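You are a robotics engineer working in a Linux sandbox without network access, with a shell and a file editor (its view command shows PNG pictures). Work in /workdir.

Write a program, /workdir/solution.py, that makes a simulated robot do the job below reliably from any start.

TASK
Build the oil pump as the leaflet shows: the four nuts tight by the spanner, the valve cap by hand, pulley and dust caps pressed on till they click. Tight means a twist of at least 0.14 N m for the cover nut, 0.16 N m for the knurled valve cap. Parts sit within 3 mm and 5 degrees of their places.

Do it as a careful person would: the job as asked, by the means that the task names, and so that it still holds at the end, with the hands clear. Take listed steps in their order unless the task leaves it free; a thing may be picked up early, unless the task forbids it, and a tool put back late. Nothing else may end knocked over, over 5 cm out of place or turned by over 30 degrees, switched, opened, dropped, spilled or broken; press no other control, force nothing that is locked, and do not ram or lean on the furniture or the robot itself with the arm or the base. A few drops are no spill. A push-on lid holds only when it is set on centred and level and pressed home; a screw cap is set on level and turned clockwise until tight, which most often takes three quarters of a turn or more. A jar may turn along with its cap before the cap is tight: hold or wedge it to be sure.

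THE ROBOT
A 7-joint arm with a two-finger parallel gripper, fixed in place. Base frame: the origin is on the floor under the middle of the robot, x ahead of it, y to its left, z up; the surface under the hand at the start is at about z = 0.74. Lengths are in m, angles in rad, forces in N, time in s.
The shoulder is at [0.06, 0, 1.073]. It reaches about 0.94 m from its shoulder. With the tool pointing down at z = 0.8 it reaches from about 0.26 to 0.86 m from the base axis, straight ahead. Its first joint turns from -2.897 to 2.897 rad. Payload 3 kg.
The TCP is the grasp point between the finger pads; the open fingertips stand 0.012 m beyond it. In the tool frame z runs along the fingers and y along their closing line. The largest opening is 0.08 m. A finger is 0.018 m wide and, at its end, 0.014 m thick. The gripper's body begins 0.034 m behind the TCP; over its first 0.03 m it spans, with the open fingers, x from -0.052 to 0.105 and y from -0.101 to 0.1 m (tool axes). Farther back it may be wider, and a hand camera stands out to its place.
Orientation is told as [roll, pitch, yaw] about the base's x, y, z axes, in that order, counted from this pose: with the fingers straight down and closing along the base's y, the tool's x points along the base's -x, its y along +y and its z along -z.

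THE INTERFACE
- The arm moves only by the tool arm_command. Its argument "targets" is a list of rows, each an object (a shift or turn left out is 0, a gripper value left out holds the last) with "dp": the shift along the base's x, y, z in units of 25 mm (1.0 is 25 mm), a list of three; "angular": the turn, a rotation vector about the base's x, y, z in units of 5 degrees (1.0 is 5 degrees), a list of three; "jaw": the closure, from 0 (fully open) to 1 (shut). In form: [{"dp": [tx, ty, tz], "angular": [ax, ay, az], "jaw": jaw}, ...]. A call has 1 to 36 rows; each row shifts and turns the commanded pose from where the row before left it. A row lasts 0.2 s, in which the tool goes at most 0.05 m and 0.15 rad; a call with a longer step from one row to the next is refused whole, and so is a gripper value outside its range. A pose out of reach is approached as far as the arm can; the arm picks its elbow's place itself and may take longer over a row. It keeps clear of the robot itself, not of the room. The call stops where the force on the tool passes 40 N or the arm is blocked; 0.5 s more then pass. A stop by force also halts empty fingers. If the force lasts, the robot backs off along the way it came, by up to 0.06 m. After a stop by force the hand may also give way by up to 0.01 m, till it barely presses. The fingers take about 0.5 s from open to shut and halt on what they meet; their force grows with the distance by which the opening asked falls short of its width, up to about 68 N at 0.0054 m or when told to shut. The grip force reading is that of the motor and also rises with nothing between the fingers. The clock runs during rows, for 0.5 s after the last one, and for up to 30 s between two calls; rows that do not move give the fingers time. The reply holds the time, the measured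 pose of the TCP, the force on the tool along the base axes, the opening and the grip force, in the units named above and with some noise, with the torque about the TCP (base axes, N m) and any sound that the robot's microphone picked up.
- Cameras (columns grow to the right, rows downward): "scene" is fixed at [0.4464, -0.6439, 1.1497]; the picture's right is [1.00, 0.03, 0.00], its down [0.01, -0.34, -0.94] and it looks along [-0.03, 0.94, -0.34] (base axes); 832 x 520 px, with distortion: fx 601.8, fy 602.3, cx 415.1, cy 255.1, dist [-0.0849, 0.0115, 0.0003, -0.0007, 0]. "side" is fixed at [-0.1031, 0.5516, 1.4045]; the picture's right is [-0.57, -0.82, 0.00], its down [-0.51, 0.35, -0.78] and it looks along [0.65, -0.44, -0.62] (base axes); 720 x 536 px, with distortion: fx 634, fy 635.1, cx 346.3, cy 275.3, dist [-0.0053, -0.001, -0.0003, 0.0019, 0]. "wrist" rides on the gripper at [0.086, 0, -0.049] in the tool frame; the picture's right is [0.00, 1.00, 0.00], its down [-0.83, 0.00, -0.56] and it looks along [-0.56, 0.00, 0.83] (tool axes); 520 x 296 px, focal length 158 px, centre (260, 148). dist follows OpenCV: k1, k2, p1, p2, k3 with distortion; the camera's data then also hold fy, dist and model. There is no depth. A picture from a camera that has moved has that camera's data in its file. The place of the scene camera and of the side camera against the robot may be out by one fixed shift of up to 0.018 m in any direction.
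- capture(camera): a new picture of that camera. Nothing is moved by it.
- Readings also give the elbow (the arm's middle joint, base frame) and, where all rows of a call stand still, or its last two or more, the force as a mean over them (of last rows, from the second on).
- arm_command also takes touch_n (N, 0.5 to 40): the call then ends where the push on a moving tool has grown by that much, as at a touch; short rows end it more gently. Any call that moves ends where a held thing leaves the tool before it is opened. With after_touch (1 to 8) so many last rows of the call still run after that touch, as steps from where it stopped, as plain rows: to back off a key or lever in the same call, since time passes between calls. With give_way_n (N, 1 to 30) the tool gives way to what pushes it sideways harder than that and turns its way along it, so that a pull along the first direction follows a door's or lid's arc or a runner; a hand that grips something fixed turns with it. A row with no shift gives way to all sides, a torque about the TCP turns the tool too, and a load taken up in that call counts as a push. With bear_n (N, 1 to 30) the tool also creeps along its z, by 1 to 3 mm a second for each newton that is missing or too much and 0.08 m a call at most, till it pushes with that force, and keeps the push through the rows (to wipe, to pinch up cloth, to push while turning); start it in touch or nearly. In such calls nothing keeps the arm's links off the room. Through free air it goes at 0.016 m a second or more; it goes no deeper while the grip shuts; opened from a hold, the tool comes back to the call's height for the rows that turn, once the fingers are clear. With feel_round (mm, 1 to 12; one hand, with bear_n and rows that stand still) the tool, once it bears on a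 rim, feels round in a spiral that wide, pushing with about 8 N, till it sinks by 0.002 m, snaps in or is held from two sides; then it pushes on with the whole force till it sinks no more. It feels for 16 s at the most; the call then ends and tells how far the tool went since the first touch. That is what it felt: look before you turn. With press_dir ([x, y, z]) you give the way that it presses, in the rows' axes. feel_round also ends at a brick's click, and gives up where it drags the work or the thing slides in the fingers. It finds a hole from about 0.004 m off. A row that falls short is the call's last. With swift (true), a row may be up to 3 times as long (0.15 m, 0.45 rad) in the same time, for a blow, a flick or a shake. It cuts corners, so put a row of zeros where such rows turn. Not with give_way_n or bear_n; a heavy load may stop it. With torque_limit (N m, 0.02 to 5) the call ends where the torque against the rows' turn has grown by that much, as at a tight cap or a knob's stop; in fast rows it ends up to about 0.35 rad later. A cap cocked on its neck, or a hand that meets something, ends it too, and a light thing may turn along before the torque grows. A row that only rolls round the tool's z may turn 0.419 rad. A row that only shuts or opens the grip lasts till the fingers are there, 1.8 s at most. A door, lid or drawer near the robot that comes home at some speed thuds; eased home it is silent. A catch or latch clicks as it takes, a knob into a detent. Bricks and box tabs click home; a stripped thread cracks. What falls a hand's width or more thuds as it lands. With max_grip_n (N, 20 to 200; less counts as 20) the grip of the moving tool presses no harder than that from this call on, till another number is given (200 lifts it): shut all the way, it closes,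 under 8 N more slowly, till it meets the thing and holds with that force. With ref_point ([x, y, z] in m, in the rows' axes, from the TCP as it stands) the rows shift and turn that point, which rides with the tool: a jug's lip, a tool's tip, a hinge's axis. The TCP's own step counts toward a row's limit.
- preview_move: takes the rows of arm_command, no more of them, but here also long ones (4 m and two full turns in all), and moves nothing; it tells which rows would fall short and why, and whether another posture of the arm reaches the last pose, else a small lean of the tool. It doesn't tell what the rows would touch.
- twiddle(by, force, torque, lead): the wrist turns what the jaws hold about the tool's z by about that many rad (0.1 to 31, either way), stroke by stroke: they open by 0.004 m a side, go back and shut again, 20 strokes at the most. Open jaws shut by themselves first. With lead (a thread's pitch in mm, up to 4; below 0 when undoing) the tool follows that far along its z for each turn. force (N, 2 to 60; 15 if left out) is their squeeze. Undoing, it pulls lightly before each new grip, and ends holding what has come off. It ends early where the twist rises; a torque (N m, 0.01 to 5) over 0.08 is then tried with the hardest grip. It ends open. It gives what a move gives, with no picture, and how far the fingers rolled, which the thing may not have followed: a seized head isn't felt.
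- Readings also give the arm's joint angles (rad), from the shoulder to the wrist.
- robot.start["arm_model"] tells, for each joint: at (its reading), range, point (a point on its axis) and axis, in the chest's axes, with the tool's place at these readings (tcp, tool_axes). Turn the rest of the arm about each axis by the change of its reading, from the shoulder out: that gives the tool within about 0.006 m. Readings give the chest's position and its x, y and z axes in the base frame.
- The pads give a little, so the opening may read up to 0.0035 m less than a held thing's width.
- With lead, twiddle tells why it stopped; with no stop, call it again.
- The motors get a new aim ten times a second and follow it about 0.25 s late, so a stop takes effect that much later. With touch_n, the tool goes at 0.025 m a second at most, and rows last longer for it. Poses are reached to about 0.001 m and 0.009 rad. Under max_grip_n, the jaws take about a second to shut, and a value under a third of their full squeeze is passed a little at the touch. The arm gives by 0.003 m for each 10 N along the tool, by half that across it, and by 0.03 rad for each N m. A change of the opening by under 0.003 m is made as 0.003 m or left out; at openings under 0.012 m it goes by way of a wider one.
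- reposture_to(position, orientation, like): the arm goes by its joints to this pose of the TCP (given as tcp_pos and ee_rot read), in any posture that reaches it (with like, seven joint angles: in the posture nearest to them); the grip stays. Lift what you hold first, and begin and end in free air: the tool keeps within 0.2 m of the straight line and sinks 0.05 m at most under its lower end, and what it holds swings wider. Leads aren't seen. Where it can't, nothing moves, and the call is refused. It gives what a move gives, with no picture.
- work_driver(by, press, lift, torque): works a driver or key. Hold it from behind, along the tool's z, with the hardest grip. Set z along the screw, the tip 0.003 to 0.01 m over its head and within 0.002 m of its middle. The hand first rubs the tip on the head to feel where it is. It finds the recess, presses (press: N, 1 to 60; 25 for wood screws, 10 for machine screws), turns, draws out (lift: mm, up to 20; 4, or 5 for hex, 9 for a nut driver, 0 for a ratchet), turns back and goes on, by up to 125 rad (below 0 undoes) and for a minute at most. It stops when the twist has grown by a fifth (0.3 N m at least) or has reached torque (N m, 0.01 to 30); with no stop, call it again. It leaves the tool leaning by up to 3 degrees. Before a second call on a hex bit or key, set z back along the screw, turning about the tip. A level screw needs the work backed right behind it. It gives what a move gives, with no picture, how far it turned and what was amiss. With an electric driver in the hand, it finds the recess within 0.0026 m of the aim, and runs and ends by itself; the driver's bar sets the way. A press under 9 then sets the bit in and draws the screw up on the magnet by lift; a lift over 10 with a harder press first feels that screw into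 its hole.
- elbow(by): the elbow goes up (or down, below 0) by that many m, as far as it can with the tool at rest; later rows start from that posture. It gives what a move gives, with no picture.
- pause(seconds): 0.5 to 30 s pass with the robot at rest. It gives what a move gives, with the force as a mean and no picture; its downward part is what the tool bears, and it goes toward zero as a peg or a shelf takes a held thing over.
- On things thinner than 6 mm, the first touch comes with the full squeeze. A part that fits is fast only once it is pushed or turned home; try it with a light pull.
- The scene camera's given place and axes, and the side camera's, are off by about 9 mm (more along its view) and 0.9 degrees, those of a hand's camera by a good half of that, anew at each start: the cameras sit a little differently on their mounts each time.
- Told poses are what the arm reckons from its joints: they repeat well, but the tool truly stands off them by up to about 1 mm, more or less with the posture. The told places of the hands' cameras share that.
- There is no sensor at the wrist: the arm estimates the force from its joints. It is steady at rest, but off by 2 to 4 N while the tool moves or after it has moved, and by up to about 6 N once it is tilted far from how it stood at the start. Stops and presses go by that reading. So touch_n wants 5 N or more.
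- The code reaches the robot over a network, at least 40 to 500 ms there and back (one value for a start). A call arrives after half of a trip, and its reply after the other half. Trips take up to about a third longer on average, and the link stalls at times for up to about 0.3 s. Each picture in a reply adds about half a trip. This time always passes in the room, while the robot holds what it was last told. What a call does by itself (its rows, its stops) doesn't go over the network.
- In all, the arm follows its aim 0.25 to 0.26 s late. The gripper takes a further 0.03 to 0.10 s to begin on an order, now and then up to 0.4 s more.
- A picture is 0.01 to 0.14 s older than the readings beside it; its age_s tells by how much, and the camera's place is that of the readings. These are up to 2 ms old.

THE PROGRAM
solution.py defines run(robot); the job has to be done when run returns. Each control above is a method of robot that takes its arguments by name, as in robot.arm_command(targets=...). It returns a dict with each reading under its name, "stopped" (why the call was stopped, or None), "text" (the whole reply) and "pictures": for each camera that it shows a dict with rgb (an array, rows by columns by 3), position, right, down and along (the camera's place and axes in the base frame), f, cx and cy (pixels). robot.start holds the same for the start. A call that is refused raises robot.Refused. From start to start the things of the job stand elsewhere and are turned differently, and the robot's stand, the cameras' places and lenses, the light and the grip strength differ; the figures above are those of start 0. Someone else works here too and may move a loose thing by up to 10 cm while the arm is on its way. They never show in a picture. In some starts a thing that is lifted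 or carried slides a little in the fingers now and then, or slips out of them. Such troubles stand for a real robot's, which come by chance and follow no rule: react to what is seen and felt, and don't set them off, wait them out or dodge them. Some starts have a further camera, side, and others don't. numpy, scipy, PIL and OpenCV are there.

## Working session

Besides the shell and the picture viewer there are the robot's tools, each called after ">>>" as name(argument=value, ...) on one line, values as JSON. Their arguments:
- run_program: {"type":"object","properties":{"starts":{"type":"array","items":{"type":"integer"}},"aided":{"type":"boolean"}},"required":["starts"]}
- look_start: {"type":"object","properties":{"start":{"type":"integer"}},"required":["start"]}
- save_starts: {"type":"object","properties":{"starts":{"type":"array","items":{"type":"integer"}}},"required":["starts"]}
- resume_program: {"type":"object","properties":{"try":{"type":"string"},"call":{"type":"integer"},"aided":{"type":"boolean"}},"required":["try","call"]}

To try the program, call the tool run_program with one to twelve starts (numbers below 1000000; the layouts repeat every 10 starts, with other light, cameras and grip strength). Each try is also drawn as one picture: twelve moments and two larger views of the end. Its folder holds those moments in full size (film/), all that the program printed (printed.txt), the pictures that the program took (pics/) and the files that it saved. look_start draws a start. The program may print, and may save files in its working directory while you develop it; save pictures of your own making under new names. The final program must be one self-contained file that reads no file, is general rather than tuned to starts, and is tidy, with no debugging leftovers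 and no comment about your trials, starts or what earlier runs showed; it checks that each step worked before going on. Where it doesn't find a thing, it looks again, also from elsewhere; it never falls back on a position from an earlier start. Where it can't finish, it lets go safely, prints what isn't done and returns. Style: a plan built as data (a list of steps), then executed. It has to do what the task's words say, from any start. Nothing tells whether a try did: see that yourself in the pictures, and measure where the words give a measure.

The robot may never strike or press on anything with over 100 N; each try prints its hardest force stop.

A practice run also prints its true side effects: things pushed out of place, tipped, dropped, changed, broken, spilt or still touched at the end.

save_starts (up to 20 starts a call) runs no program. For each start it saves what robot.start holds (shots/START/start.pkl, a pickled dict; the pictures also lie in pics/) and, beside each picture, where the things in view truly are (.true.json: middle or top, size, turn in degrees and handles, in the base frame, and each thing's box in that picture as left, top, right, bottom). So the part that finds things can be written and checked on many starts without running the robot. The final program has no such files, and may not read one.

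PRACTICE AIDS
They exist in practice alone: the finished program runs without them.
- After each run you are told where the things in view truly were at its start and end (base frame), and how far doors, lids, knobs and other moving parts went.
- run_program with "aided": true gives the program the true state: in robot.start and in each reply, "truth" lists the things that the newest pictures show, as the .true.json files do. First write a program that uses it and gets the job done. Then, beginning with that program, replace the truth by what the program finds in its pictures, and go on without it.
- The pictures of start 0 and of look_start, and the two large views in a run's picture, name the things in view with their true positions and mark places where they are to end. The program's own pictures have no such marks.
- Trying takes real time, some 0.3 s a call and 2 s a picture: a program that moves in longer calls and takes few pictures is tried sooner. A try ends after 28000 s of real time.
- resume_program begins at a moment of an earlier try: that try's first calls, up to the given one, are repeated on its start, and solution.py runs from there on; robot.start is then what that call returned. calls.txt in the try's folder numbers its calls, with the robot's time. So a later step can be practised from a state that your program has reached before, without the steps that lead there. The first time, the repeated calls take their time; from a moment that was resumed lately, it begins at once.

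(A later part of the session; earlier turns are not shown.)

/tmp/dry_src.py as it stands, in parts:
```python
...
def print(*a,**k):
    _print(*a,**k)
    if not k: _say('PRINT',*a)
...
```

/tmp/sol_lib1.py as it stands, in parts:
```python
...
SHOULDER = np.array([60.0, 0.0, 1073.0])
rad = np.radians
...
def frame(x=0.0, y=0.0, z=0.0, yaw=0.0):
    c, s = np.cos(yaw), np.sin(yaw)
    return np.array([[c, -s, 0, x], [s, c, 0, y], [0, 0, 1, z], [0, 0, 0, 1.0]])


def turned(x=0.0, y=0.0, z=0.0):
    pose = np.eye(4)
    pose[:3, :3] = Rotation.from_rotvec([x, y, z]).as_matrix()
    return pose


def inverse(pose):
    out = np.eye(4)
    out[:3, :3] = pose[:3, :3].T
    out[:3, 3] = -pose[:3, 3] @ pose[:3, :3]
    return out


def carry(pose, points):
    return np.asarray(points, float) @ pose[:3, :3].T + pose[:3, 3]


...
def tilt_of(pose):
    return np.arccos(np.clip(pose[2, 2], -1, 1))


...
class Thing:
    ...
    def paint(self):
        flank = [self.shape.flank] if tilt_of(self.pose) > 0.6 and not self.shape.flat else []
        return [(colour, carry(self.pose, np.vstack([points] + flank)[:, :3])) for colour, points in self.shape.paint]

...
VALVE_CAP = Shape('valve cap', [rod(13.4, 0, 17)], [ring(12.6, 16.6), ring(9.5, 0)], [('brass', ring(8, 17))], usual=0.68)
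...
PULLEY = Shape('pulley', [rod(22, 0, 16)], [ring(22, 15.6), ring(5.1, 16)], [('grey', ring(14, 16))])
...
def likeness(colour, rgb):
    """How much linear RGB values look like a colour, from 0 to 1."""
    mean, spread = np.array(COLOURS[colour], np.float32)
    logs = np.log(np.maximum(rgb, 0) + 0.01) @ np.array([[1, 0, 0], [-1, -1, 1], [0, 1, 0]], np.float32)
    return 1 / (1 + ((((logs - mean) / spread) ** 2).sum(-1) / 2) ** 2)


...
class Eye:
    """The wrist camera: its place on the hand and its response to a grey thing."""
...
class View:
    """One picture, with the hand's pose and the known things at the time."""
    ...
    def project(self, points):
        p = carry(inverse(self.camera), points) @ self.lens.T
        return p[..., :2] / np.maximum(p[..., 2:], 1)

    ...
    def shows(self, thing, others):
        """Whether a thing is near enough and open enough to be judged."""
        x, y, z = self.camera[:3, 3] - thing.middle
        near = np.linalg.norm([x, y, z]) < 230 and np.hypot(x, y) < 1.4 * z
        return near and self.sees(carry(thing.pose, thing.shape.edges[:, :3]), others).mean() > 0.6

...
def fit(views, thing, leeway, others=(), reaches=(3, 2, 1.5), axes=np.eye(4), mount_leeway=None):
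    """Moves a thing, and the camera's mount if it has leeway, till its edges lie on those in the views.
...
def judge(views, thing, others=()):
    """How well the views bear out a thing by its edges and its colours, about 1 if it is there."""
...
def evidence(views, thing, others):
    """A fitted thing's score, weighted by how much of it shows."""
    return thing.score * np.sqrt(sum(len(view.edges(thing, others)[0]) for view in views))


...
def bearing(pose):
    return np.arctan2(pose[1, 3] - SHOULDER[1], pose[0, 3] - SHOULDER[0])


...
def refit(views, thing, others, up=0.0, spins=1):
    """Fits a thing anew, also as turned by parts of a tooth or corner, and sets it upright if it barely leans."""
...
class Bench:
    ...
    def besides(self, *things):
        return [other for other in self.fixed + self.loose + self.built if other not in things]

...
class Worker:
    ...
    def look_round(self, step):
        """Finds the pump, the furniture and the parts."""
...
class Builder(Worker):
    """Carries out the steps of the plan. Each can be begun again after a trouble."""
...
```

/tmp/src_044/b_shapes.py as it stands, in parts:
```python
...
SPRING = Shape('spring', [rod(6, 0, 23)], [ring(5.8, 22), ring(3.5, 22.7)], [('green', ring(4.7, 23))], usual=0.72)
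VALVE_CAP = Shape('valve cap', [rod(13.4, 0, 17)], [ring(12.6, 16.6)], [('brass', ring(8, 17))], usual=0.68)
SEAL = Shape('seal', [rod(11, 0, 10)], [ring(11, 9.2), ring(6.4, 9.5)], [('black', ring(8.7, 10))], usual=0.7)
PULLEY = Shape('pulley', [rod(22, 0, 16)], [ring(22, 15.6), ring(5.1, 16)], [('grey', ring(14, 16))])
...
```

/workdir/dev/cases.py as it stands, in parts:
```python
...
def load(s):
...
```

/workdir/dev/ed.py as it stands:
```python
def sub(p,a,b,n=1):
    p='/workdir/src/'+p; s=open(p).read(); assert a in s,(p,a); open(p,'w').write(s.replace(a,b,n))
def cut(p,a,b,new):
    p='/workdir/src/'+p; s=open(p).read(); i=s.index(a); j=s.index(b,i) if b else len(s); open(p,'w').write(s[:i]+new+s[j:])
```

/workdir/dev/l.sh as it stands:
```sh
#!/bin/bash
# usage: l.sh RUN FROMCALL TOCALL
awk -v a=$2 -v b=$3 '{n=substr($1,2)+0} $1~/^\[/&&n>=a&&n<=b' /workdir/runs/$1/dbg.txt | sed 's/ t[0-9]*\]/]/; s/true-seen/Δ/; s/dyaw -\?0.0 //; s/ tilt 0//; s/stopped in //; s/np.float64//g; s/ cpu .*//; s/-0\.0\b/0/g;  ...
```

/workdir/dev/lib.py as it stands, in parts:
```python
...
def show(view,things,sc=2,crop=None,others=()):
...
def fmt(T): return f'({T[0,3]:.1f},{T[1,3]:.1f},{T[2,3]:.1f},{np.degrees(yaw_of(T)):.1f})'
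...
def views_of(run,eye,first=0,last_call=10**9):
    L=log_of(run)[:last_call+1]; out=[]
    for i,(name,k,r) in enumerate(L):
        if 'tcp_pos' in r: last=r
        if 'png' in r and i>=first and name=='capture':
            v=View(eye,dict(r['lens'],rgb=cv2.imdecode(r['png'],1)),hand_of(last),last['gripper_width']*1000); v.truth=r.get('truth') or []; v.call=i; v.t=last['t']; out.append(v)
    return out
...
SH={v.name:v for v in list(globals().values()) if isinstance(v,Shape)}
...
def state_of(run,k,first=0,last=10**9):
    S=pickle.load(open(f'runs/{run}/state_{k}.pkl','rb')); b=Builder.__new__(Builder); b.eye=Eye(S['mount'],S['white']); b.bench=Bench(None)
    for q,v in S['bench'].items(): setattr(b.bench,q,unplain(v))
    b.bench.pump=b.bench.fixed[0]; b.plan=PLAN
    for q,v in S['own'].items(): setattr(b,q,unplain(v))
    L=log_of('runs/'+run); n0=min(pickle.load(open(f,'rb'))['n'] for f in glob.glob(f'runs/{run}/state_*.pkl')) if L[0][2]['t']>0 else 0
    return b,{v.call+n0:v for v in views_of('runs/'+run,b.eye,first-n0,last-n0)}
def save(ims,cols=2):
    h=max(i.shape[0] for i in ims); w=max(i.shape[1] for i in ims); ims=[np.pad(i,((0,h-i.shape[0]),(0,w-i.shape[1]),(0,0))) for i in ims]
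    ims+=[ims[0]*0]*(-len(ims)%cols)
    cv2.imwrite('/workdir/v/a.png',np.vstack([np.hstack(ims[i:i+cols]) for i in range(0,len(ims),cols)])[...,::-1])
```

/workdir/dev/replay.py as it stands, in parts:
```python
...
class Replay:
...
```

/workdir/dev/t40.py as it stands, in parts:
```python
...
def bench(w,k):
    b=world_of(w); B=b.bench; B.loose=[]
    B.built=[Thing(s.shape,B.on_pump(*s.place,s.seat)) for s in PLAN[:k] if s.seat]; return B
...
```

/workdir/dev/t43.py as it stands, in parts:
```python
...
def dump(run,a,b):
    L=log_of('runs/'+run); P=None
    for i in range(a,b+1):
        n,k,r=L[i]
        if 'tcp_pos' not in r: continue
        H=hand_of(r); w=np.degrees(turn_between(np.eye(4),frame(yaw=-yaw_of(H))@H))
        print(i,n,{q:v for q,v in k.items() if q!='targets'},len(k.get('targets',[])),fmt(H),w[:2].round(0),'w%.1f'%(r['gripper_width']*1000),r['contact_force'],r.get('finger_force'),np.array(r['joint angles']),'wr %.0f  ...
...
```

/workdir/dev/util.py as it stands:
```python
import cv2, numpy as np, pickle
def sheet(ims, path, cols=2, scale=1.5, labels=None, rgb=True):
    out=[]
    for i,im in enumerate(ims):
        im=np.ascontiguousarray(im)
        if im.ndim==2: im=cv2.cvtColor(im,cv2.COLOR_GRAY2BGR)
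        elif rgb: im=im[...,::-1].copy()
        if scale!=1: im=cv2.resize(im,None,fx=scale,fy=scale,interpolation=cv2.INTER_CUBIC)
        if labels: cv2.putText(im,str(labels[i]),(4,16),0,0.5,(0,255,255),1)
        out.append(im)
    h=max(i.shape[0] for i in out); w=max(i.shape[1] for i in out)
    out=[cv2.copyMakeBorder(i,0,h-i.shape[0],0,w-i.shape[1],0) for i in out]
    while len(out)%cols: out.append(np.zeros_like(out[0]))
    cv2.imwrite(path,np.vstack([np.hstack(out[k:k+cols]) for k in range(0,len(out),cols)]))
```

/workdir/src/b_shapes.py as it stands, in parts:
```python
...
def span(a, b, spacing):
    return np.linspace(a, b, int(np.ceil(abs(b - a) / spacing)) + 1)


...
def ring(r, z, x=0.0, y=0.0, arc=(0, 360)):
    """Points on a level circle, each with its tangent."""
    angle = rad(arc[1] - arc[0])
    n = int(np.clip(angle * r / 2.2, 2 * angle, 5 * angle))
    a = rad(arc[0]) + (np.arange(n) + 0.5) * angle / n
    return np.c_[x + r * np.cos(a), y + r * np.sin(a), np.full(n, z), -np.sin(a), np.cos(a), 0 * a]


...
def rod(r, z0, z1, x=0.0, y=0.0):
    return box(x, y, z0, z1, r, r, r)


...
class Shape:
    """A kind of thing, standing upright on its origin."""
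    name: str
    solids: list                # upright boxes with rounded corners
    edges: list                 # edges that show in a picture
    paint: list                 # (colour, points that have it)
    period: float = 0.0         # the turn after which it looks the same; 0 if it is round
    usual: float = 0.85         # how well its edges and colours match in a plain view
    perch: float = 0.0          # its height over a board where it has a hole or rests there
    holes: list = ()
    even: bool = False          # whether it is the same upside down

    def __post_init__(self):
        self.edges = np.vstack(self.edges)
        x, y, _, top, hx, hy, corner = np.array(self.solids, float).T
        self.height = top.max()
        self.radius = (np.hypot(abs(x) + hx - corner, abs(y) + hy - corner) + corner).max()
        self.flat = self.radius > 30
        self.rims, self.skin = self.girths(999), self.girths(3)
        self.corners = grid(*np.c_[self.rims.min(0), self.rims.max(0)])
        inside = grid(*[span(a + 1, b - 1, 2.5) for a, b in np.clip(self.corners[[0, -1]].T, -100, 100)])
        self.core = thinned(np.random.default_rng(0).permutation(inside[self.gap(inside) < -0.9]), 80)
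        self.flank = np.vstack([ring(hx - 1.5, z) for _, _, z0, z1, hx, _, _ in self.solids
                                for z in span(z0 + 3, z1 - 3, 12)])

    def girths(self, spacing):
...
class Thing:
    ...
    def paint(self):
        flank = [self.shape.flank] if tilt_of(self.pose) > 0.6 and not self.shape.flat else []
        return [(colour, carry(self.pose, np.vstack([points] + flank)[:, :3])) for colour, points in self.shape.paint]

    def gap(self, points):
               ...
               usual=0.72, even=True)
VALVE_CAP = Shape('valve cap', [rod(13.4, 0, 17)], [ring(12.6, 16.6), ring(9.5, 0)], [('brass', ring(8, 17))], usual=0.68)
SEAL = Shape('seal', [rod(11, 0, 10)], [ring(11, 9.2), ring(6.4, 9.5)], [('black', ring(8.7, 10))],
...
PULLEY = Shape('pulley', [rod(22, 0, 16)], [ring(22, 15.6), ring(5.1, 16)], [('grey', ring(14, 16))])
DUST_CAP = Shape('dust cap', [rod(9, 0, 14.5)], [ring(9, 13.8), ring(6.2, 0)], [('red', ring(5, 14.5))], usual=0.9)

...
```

View /workdir/v/a.png

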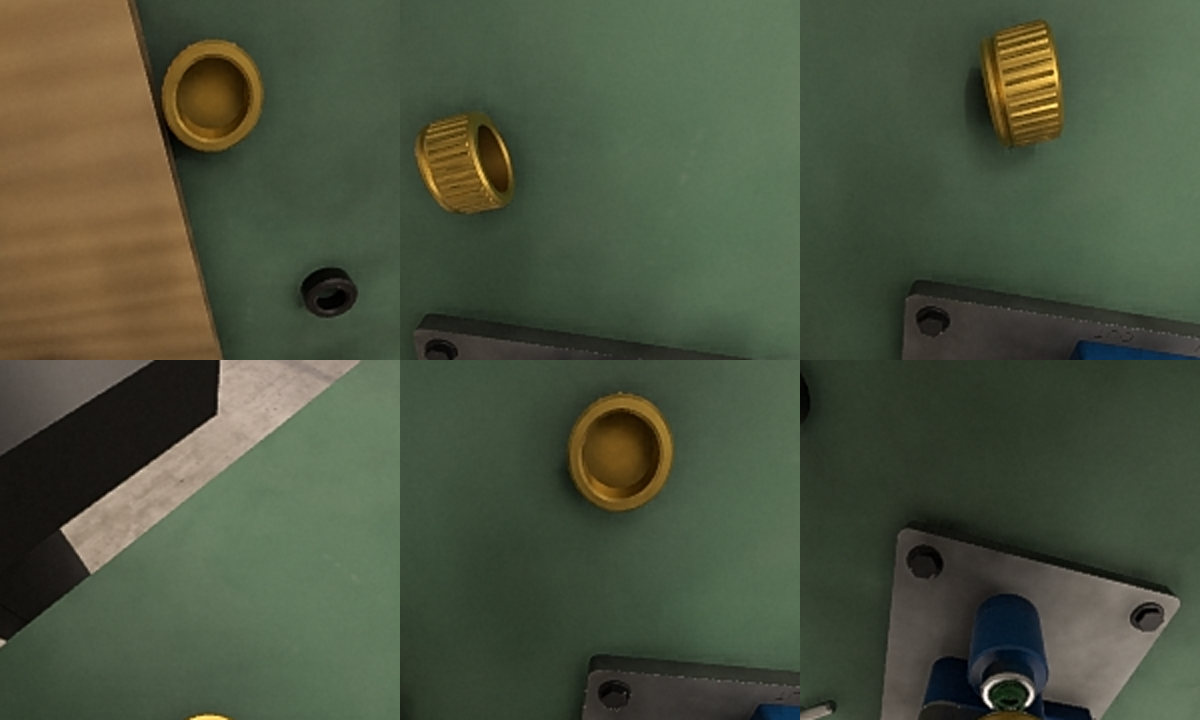

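```bash
cd /workdir && cat > dev/t51.py <<'EOF'
from lib import *
b,V=state_of('052_start510',23,2060,2190)
cs=sorted(V); print(cs[:6])
T=lambda x,y,z,yaw,tilt:Thing(VALVE_CAP,b.bench.pump.pose@frame(x,y,z,rad(yaw))@turned(y=rad(tilt)))
cap=next(t for t in b.bench.loose if t.shape is VALVE_CAP); ims=[]
up=[V[c] for c in cs if c<2084 and V[c].shows(cap,[])][-2:]
refit(up,cap,[]); ims+=[show(v,[cap],6,330) for v in up[-1:]]
vs=[V[2167],V[2169],V[2171]]
w=T(94.3,-148.7,13.3,-160.5,90); r=Thing(VALVE_CAP,w.pose@frame(z=17)@turned(x=np.pi))
for t in (w,r):
    fit(vs,t,(2,2,0,0,0,.2),(),(4,3,2,1.5)); print(t.score,evidence(vs,t,[]))
ims+=[show(v,[r],6,330) for v in vs]
save(ims,4)
EOF
python3 dev/t51.py
```

```text
[2061, 2063, 2065, 2067, 2069, 2071]
0.8397088873298174 11.5440886137481
0.7049275192364909 9.588050863691167
```

View /workdir/v/a.png

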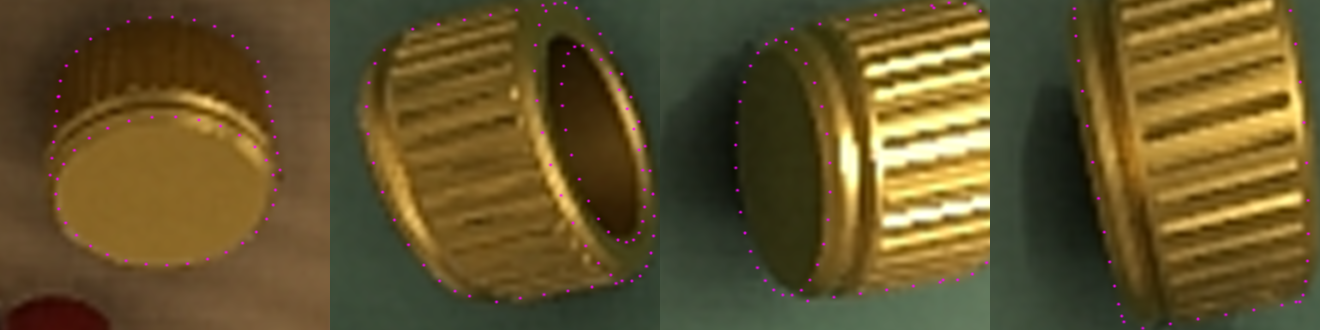

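```bash
cd /workdir && grep -H "visit valve cap 3" runs/0{48,49,50,51,52}_*/dbg.txt | sed 's/runs.//; s/.dbg.txt//; s/ t[0-9]*\] visit valve cap 3//; s/true-seen.*//' | awk '{print}' | cut -c1-90 | head -40
```

```text
050_start700:[314 (138.6,105.5,6.6|139.9|4.4,26.8) 1.22 
050_start702:[142 (133.1,-93.1,13.3|34.2|-0.0,90.0) 0.91 
050_start702:[162 (146.7,-83.5,13.3|-143.9|-0.0,90.0) 0.90 
052_start510:[2109 (189.5,14.9,17.0|88.8|-2.0,180.0) 1.17 
052_start510:[2123 (189.7,15.0,17.0|88.8|-2.0,180.0) 1.17 
052_start510:[2143 (97.0,-148.0,13.8|-173.2|-0.9,114.6) 0.45 
052_start510:[2152 (88.9,-144.6,0.7|-115.1|-3.0,24.9) 0.63 
052_start510:[2171 (94.3,-148.7,13.3|-160.5|0.0,90.0) 0.75 
052_start512:[2856 (149.0,5.2,17.0|90.1|0.1,180.0) 0.85 
052_start512:[2870 (149.1,5.3,17.0|90.1|0.1,180.0) 0.84 
052_start512:[2890 (90.9,-169.4,8.0|-166.9|1.0,21.1) 0.25 
052_start512:[2932 (77.9,-162.2,13.3|-120.9|-0.0,90.0) 0.92 
052_start512:[3038 (77.9,-162.2,13.3|-120.1|0.0,90.0) 0.95 
052_start512:[3185 (111.2,211.4,1.5|90.1|-0.4,16.1) 1.00 
052_start512:[3297 (109.8,211.7,0.8|42.0|-6.0,15.7) 0.99 
052_start512:[3306 (110.1,211.5,1.9|88.7|3.0,15.6) 1.02 
052_start513:[2434 (212.5,54.6,14.0|90.1) 0.92 
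052_start514:[2247 (268.3,68.9,14.0|45.0) 0.90 
052_start515:[1667 (180.5,44.8,14.0|45.0) 1.06 
052_start516:[2321 (127.9,39.9,17.0|71.6|41.3,175.2) 1.19 
052_start516:[2383 (127.7,39.7,17.0|71.6|41.3,175.2) 1.15 
052_start516:[2402 (103.9,-169.5,12.7|-33.0|-0.3,83.6) 0.60 
```

```bash
cd /workdir && cat > dev/t52.py <<'EOF'
from lib import *
cases=[('050_start702',142,133.1,-93.1,13.3,34.2,90),('050_start702',162,146.7,-83.5,13.3,-143.9,90),('052_start510',2171,94.3,-148.7,13.3,-160.5,90),('052_start512',2932,77.9,-162.2,13.3,-120.9,90),('052_start512',3038,77.9,-162.2,13.3,-120.1,90),('052_start516',2402,103.9,-169.5,13.3,-33,90),
('052_start510',2109,189.5,14.9,17,88.8,180),('052_start512',2856,149,5.2,17,90,180),('052_start513',2434,212.5,54.6,14,90,0),('052_start514',2247,268.3,68.9,14,45,0),('052_start515',1667,180.5,44.8,14,45,0)]
D=[];ims=[]
for run,c,x,y,z,yaw,tilt in cases:
    k=min(int(f.split('_')[-1][:-4]) for f in glob.glob(f'runs/{run}/state_*.pkl'))
    b,V=state_of(run,k,c-4,c); P=b.bench.pump.pose@frame(x,y,z,rad(yaw))@turned(y=rad(tilt))
    vs=[V[q] for q in sorted(V)]; D.append((run,c,P,[(v.picture,v.lens,v.hand,v.width) for v in vs],b.eye.mount,b.eye.white))
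    if tilt==90:
        t=Thing(VALVE_CAP,P)
        for v in vs[:2]:
            im=show(v,[],3); p=((v.project(carry(P,[(0,0,0),(0,0,8)]))+.5)*3).astype(int); cv2.circle(im,tuple(p[0].tolist()),4,(255,0,255),-1)
            ims.append(cv2.getRectSubPix(im,(200,200),tuple(map(float,p[1]))))
pickle.dump(D,open('dev/caps.pkl','wb')); save(ims,6)
EOF
python3 dev/t52.py
```

```text
Traceback (most recent call last):
  File "/workdir/dev/t52.py", line 6, in <module>
    k=min(int(f.split('_')[-1][:-4]) for f in glob.glob(f'runs/{run}/state_*.pkl'))
ValueError: min() iterable argument is empty
```

View /workdir/v/a.png

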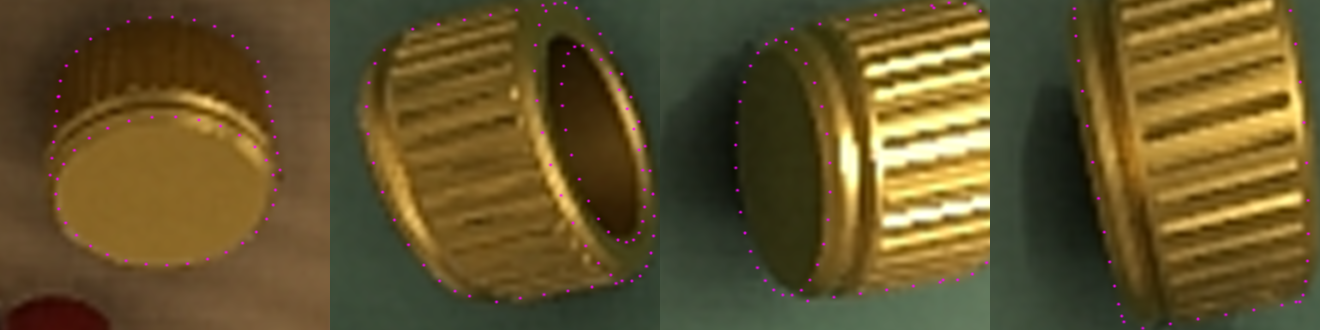

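```bash
cd /workdir && python3 - <<'EOF'
s=open('dev/t52.py').read()
s=s.replace("""    k=min(int(f.split('_')[-1][:-4]) for f in glob.glob(f'runs/{run}/state_*.pkl'))
    b,V=state_of(run,k,c-4,c);""","""    if run[:3]=='050':
        import replay; b=replay.Builder(replay.Replay(run),replay.PLAN); b.take_stock=lambda *a:0; b.look_round(None); V={v.call:v for v in views_of('runs/'+run,b.eye,c-4,c)}
    else: b,V=state_of(run,5,c-4,c)
    0;""")
open('dev/t52.py','w').write(s)
EOF
python3 dev/t52.py
```

```text
(no output)
```

View /workdir/v/a.png

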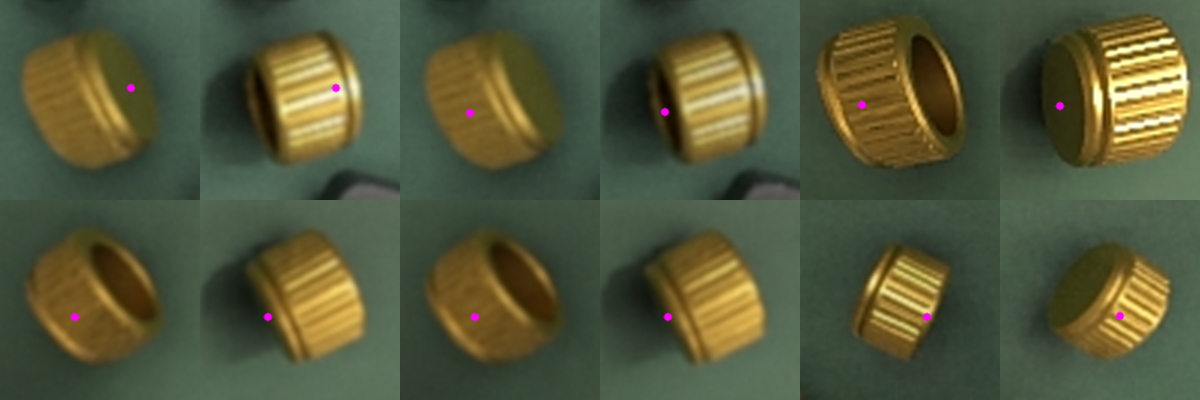

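```bash
cd /workdir && cat > /tmp/e5.py <<'EOF'
import sys; sys.path.insert(0,'/workdir/dev')
from ed import *
sub('b_shapes.py',"""    even: bool = False          # whether it is the same upside down
""","""    even: bool = False          # whether it is the same upside down
    mouth: float = 0.0          # the radius of its hollow, if it is a cap
""")
sub('b_shapes.py',"""        self.edges = np.vstack(self.edges)
""","""        self.edges = np.vstack(self.edges + [ring(self.mouth, 0)] * bool(self.mouth))
""")
sub('b_shapes.py',"""                                for z in span(z0 + 3, z1 - 3, 12)])
""","""                                for z in span(z0 + 3, z1 - 3, 12)] + [ring(self.mouth / 2, 0)] * 2 * bool(self.mouth))
""")
sub('b_shapes.py',"""        flank = [self.shape.flank] if tilt_of(self.pose) > 0.6 and not self.shape.flat else []
        return [(colour, carry(self.pose, np.vstack([points] + flank)[:, :3])) for colour, points in self.shape.paint]
""","""        \"\"\"Its colours and where they show. The ends of a lying thing mirror the bench, so its flank is taken.\"\"\"
        lying = tilt_of(self.pose) > 0.6 and not self.shape.flat
        return [(colour, carry(self.pose, (self.shape.flank if lying else points)[:, :3])) for colour, points in self.shape.paint]
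""")
sub('b_shapes.py',"[ring(12.6, 16.6), ring(9.5, 0)], [('brass', ring(8, 17))], usual=0.68)","[ring(12.6, 16.6)], [('brass', ring(8, 17))],\n                  usual=0.68, mouth=9.5)")
sub('b_shapes.py',"[ring(9, 13.8), ring(6.2, 0)], [('red', ring(5, 14.5))], usual=0.9)","[ring(9, 13.8)], [('red', ring(5, 14.5))], usual=0.9, mouth=6.2)")
EOF
python3 /tmp/e5.py; cat > dev/t53.py <<'EOF'
from lib import *
D=pickle.load(open('dev/caps.pkl','rb')); flip=[1,0,1,1,1,0,0,0,0,0,0]; C=[]
for (run,c,P,vs,M,W),f in zip(D,flip):
    e=Eye(M,W); V=[View(e,dict(rgb=p,f=K[0,0],cx=K[0,2]+.5,cy=K[1,2]+.5),h,w) for p,K,h,w in vs]
    F=P@frame(z=17)@turned(x=np.pi); C.append((V,F,P) if f else (V,P,F))
def test(name,solids,edges,mouth):
    sh=Shape('v',solids,edges,VALVE_CAP.paint,usual=.68,mouth=mouth); out=[];sc=[]
    for V,R,F in C:
        a,b=[fit(V,Thing(sh,T),(2,2,0,0,0,.2),(),(5,4,3,2,1.5)) for T in (R,F)]
        out.append(evidence(V,a,[])/evidence(V,b,[])); sc.append(a.score)
    print(name,np.round(out,2),np.round(sc,2))
S=[rod(13.4,0,17)]; S2=[rod(13.4,0,13.5),rod(12.6,13.5,17)]
test('now',S,[ring(12.6,16.6)],9.5)
test('a',S,[ring(11.6,17)],9.5)
test('b',S,[ring(11.6,17),ring(13.2,13.5)],9.5)
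test('c',S,[ring(12.6,16.6),ring(13.2,13.5)],9.5)
test('d',S,[ring(12.2,17),ring(13.2,13.5)],9.8)
test('e',S,[ring(12.6,16.6)],10)
EOF
python3 dev/t53.py
```

```text
now [1.1  1.05 1.06 1.07 1.03 1.27 1.16 1.13 1.98 2.15 1.61] [0.94 0.91 0.82 0.86 0.85 0.94 0.82 0.83 0.92 0.9  1.07]
a [1.15 1.13 1.33 1.03 0.98 1.42 1.28 1.18 2.22 3.4  1.83] [1.   0.97 0.85 0.84 0.86 0.95 0.84 0.83 0.89 0.94 1.13]
b [1.53 1.56 1.82 1.38 1.33 1.83 1.31 1.06 2.99 1.86 1.75] [0.9  0.87 0.76 0.81 0.8  0.8  0.82 0.82 0.89 0.9  1.13]
c [1.41 1.45 1.48 1.4  1.38 1.61 1.1  1.07 1.67 1.67 1.76] [0.85 0.84 0.75 0.82 0.81 0.77 0.82 0.81 0.84 0.94 1.17]
d [1.54 1.56 1.55 1.45 1.41 1.9  1.33 1.14 2.36 1.96 2.05] [0.91 0.89 0.78 0.82 0.81 0.81 0.86 0.83 0.98 0.94 1.16]
e [1.1  1.04 1.03 1.11 1.09 1.27 1.28 1.21 1.69 2.27 1.62] [0.95 0.91 0.81 0.87 0.9  0.93 0.9  0.88 0.92 0.9  1.07]
```

```bash
cd /workdir && sed -i 's/\[ring(12.6, 16.6)\], \[(.brass/[ring(12.2, 17), ring(13.2, 13.5)], [('"'"'brass/; s/mouth=9.5/mouth=9.8/' src/b_shapes.py && grep -n -A1 "^VALVE_CAP" src/b_shapes.py; n=$(grep -n "INJECTED drop of spanner" runs/052_start512/dbg.txt | cut -d'[' -f2 | cut -d' ' -f1 | tr '\n' ' '); echo $n; dev/l.sh 052_start512 1700 1990 | grep "INJ\|visit spanner\|took\|!" | sed 's/hold ([^)]*)//' | cut -c1-130 | tail -14; dev/l.sh 052_start510 1290 1340 | grep "INJ\|visit spanner\|took\|!" | sed 's/hold ([^)]*)//' | cut -c1-130
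```

```text
223:VALVE_CAP = Shape('valve cap', [rod(13.4, 0, 17)], [ring(12.2, 17), ring(13.2, 13.5)], [('brass', ring(8, 17))],
224-                  usual=0.68, mouth=9.8)
1659 1830
[1796] visit spanner 3 (79.5,122.7,-0.4|-153.2|1.4,0.5) 1.08 
[1804] took (79.3,122.6,-0.6|-153.2|1.6,0.8) 1.07  hand (78.6,122.4,30.8|-153.1|0.2,5.6)  w12.9
[1813] visit spanner 1 (-29.9,136.6,0|-122.9) 1.04 
[1820] took (-30.1,136.1,0|-122.9) 1.08  hand (-30.1,135.9,28.4|-122.9)  w12.9
[1830] INJECTED drop of spanner row 9 of 12 None
[1830] ! the part has slipped out of the fingers
[1861] visit spanner 3 (73.9,-45.3,36.1|17.8|-57.0,35.3) 0.59 
[1967] visit spanner 3 (76.7,-45.9,36.9|22.8|-59.0,43.3) 0.60 
[1981] visit spanner 3 (83.8,-76.9,36.1|32.5|-52.7,55.5) 0.49 
[1990] visit spanner 3 (79.5,-76.9,39.4|35.0|-49.2,58.8) 0.48 
[1292] INJECTED drop of spanner row 1 of 16 None
[1292] ! the part has slipped out of the fingers
[1317] visit spanner 3 (30.4,-90.5,36.8|-100.1|43.7,26.3) 0.56 
[1333] visit spanner 3 (29.2,-90.7,37.4|-96.6|35.5,26.9) 0.51 
[1340] took (29.2,-90.7,38.9|-95.4|31.6,27.6) 0.46  hand (22.2,-95.3,48.5|-95.4|31.7,27.2)  w23.6
[1340] ! the fingers did not close well on the spanner
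```

```bash
cd /workdir && cat > dev/t54.py <<'EOF'
from lib import *
def parse(s):
    p=s.strip('()').split('|'); x,y,z=map(float,p[0].split(',')); T=frame(x,y,z,rad(float(p[1])))
    return T@turned(*rad([float(a) for a in p[2].split(',')]),0) if len(p)>2 else T
if __name__=='__main__':
  ims=[]
  for a in sys.argv[1:]:
    run,c,name,pose=a.split(':'); c=int(c); b,V=state_of('052_start'+run,5,c-4,c)
    t=Thing(SH[name],b.bench.pump.pose@parse(pose))
    for q in sorted(V)[:3]: ims.append(show(V[q],[t],2)[40:500,240:800])
  save(ims,3)
EOF
python3 dev/t54.py "512:1861:spanner:(73.9,-45.3,36.1|17.8|-57.0,35.3)" "510:1317:spanner:(30.4,-90.5,36.8|-100.1|43.7,26.3)"
```

```text
(no output)
```

View /workdir/v/a.png

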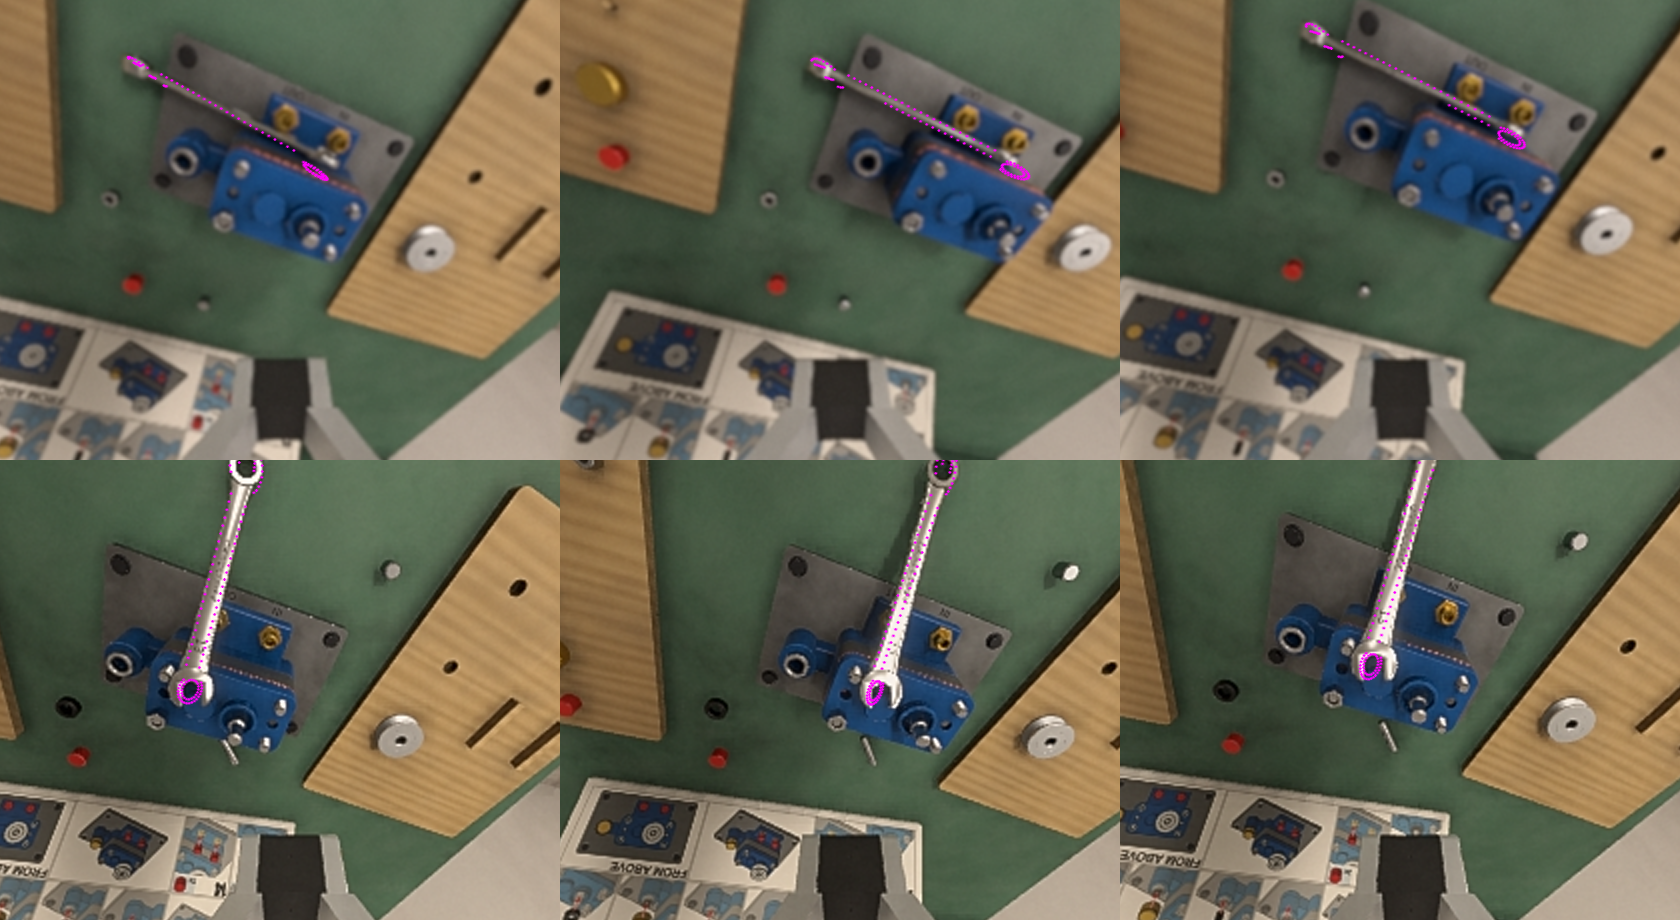

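```bash
cd /workdir && grep -n "pulley" runs/052_start512/dbg.txt | head -5 | sed 's/ t[0-9]*\]/]/; s/np.float64//g' | cut -c1-170; n=$(grep "pulley" runs/052_start512/dbg.txt | head -1 | cut -c2- | cut -d' ' -f1); dev/l.sh 052_start512 $((n-30)) $((n-1)) | tail -3 | cut -c1-150; echo; n=$(grep "INJECTED drop of dowel" runs/052_start517/dbg.txt | head -1 | cut -c2- | cut -d' ' -f1); dev/l.sh 052_start517 $n $((n+60)) | grep -v "candid" | sed 's/hold ([^)]*)//'| cut -c1-150 | head -7; echo; dev/l.sh 052_start510 636 655 | sed 's/hold ([^)]*)//'| cut -c1-170 | head
```

```text
277:[1494] visit pulley 1 (-152.5,14.0,14.0|-0.0) 0.32 
281:[1500] candidates pulley [('(-146.6,10.3,25.8|2.6|-3.8,55.3)', (0.31))]
282:[1506] visit pulley 3 (-141.0,8.9,24.4|144.4|-10.7,27.5) 0.41 
283:[1506] searched (64.0,-68.0,79.1|25.2|-0.2,0.1) missing [('short gear', [([-1046.0, -866.0, -723.0], 90)]), ('pulley', [])] last ('nut', '(70.3,-91.8,0.0|140.8)', (1.
288:[1580] candidates pulley []
[1471] took (82.9,-139.4,0|21.5) 1.22 Δ [0.5, -0.1, -0.5] dyaw 0.5 hand (82.7,-139.6,30.1|171.4) hold (-0.2,0,-14.7|-150.0) w12.4
[1473] INJECTED drop of nut row 3 of 14 None
[1473] ! the part has slipped out of the fingers

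[281] INJECTED drop of dowel row 17 of 24 None
[281] ! the part has slipped out of the fingers
[306] visit dowel 3 (27.6,-35.0,25.9|-156.6|0,90.0) 0.56 Δ [-0.1, 1.1, 2.1] tilt 90
[306] searched (-6.3,-16.9,73.6|-26.3) missing [] last ('dowel', '(27.6,-35.0,25.9|-156.6|0,90.0)', (0.56))
[320] visit dowel 3 (27.1,-34.4,25.9|-154.8|0,90.0) 0.59 Δ [0.1, 0.9, 2.1] tilt 90
[320] dragged to (27.1,-34.4,25.9|-154.8|0,90.0) hand (-16.0,22.4,92.4|109.5)
[320] ! there is no room to take the dowel

[636] visit dowel 3 (185.0,-131.3,3.9|125.9|0,90.0) 0.77 Δ [-0.4, -0.7, 0.1] tilt 90
[636] searched (162.3,-99.6,0|104.9) missing [] last ('dowel', '(185.0,-131.3,3.9|125.9|0,90.0)', (0.77))
[642] visit dowel 3 (160.8,-97.8,3.9|-54.2|0,90.0) 0.73 Δ [0.1, -0.3, 0.1] tilt 90
[647]    stop: row 4: F 40 N    z15.3 [-2.7, 0.8, -1.4] w14.4
[649] took (160.7,-97.9,3.8|-53.7|0,91.5) 0.64 Δ [0.1, -0.2, 0.8] tilt 90 hand (183.1,-127.7,30.8|126.3|0,-21.5)  w5.7
[650]    stop: row 19: F 40 N    z57.5 [-3.1, 2.1, -3.5] w6.1
[650] put down (78.6,-52.7,10.0|132.0) hand (154.8,-119.8,57.5|135.1|-0.1,63.6)
[650] ! the arm was stopped on its way: row 19: F 40 N 
[650] FAILED 5 set in a dowel
[650] PRINT FAILED 5
```

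```bash
cd /workdir && cat > dev/t55.py <<'EOF'
from lib import *
b,V=state_of('052_start512',11,1470,1506)
t=next(t for t in b.bench.loose if t.shape is PULLEY); print(fmt(inverse(b.bench.pump.pose)@t.pose),t.score)
ims=[]
for c,v in V.items():
    o=b.bench.besides(t)
    if v.shows(t,o):
        p=t.paint()[0][1]; u,w=v.project(p).round().astype(int).T
        print(c,round(judge([v],t,o),2),likeness('grey',v.rgb[w,u]).mean().round(2),v.picture[w,u].mean(0).round()); ims.append(show(v,[t],3,300))
print(b.eye.white); save(ims[-4:],4)
EOF
python3 dev/t55.py; grep -h "visit pulley 1" runs/05[12]_*/dbg.txt | awk '{print $7}' | sort | tr '\n' ' '
```

```text
(-152.8,14.7,14.0,-0.0) 1.0406960863942447
1480 0.31 1.0 [166. 156. 147.]
1484 0.3 1.0 [205. 194. 186.]
1486 0.34 0.99 [157. 146. 136.]
1494 0.31 1.0 [139. 131. 125.]
1502 0.31 1.0 [130. 121. 113.]
1504 0.31 1.0 [202. 193. 186.]
1506 0.28 1.0 [158. 149. 143.]
[1.1  0.95 0.83]
0.27 0.32 0.48 1.05 1.05 1.06 1.08 1.11 1.11 1.11 1.11 1.12 1.12 1.12 1.12 1.12 1.13 1.13 1.13 1.13 1.14 1.14 
```

View /workdir/v/a.png

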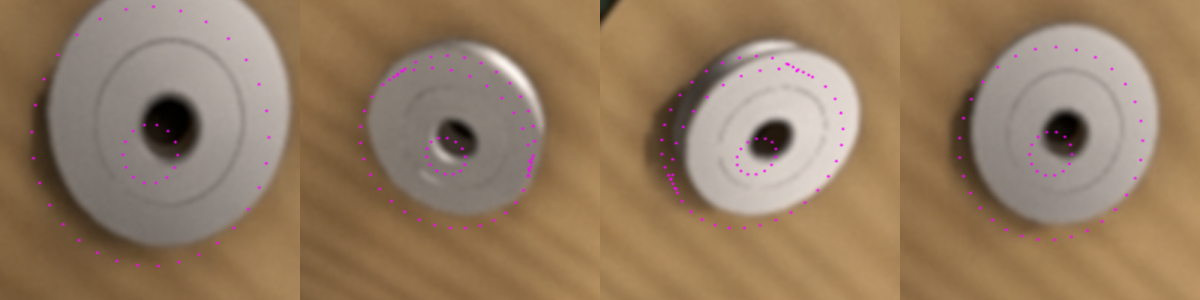

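```bash
cd /workdir && cat > dev/t56.py <<'EOF'
from lib import *
R=pickle.load(open('dev/reach.pkl','rb'))
def geo(H):
    x,y,z=carry(inverse(H),SHOULDER); a,b=np.hypot(x,y)-88,z-207; d=min(np.hypot(a,b),719)
    bend=np.degrees(np.arctan2(b,a)+np.arccos(np.clip((392.8**2+d*d-326.6**2)/(2*392.8*d),-1,1)))+12.1
    side=np.degrees(np.arcsin(H[:2,2]@[-np.sin(bearing(H)),np.cos(bearing(H))]))
    return d,bend,side
A=np.array([[*geo(H),*q,bool(o),d[:3]=='051'] for d,i,H,q,o in R])
up=abs(A[:,5])<.15
print('q6 model err',np.percentile(np.degrees(A[up,8])-(90-A[up,1]),[1,50,99]))
print('051: stretch',np.percentile(A[A[:,11]>0,0],[0,.1,1,5]),'bend',np.percentile(A[A[:,11]>0,1],[95,99,99.9,100]))
for lo,hi in((0,215),(215,230),(230,250),(250,300),(300,400),(400,700)):
    row=[]
    for s0,s1 in((0,5),(5,15),(15,25),(25,35),(35,70)):
        m=(A[:,0]>lo)&(A[:,0]<=hi)&(abs(A[:,2])>=s0)&(abs(A[:,2])<s1); row.append(f'{int(A[m,10].sum())}/{m.sum()} q3:{np.percentile(abs(A[m,5]),90) if m.any() else 0:.1f} q5:{np.percentile(abs(A[m,7]),90) if m.any() else 0:.1f}')
    print(lo,hi,' | '.join(row))
EOF
python3 dev/t56.py
```

```text
q6 model err [-0.16  0.05 15.87]
051: stretch [210.49 220.13 276.1  343.47] bend [ 77.77  96.66 112.12 115.39]
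0 215 8/59 q3:2.0 q5:2.6 | 0/9 q3:0.9 q5:2.6 | 0/18 q3:2.0 q5:2.5 | 0/0 q3:0.0 q5:0.0 | 0/0 q3:0.0 q5:0.0
215 230 14/83 q3:1.9 q5:1.4 | 0/15 q3:0.7 q5:1.8 | 0/23 q3:1.0 q5:1.9 | 0/1 q3:1.0 q5:0.8 | 1/7 q3:0.7 q5:2.7
230 250 1/121 q3:0.7 q5:0.9 | 0/5 q3:1.3 q5:0.8 | 0/5 q3:1.9 q5:1.1 | 0/0 q3:0.0 q5:0.0 | 2/12 q3:2.1 q5:2.7
250 300 0/419 q3:0.9 q5:0.8 | 0/54 q3:1.9 q5:2.6 | 0/40 q3:1.0 q5:1.7 | 0/12 q3:2.0 q5:1.0 | 2/45 q3:1.1 q5:2.0
300 400 0/2940 q3:0.7 q5:0.5 | 0/300 q3:0.9 q5:1.2 | 0/100 q3:0.8 q5:2.3 | 0/65 q3:0.7 q5:1.9 | 0/58 q3:1.0 q5:1.6
400 700 0/19136 q3:0.6 q5:0.5 | 0/909 q3:0.7 q5:0.6 | 0/302 q3:0.8 q5:0.9 | 0/74 q3:1.0 q5:0.8 | 0/143 q3:0.9 q5:1.2
```

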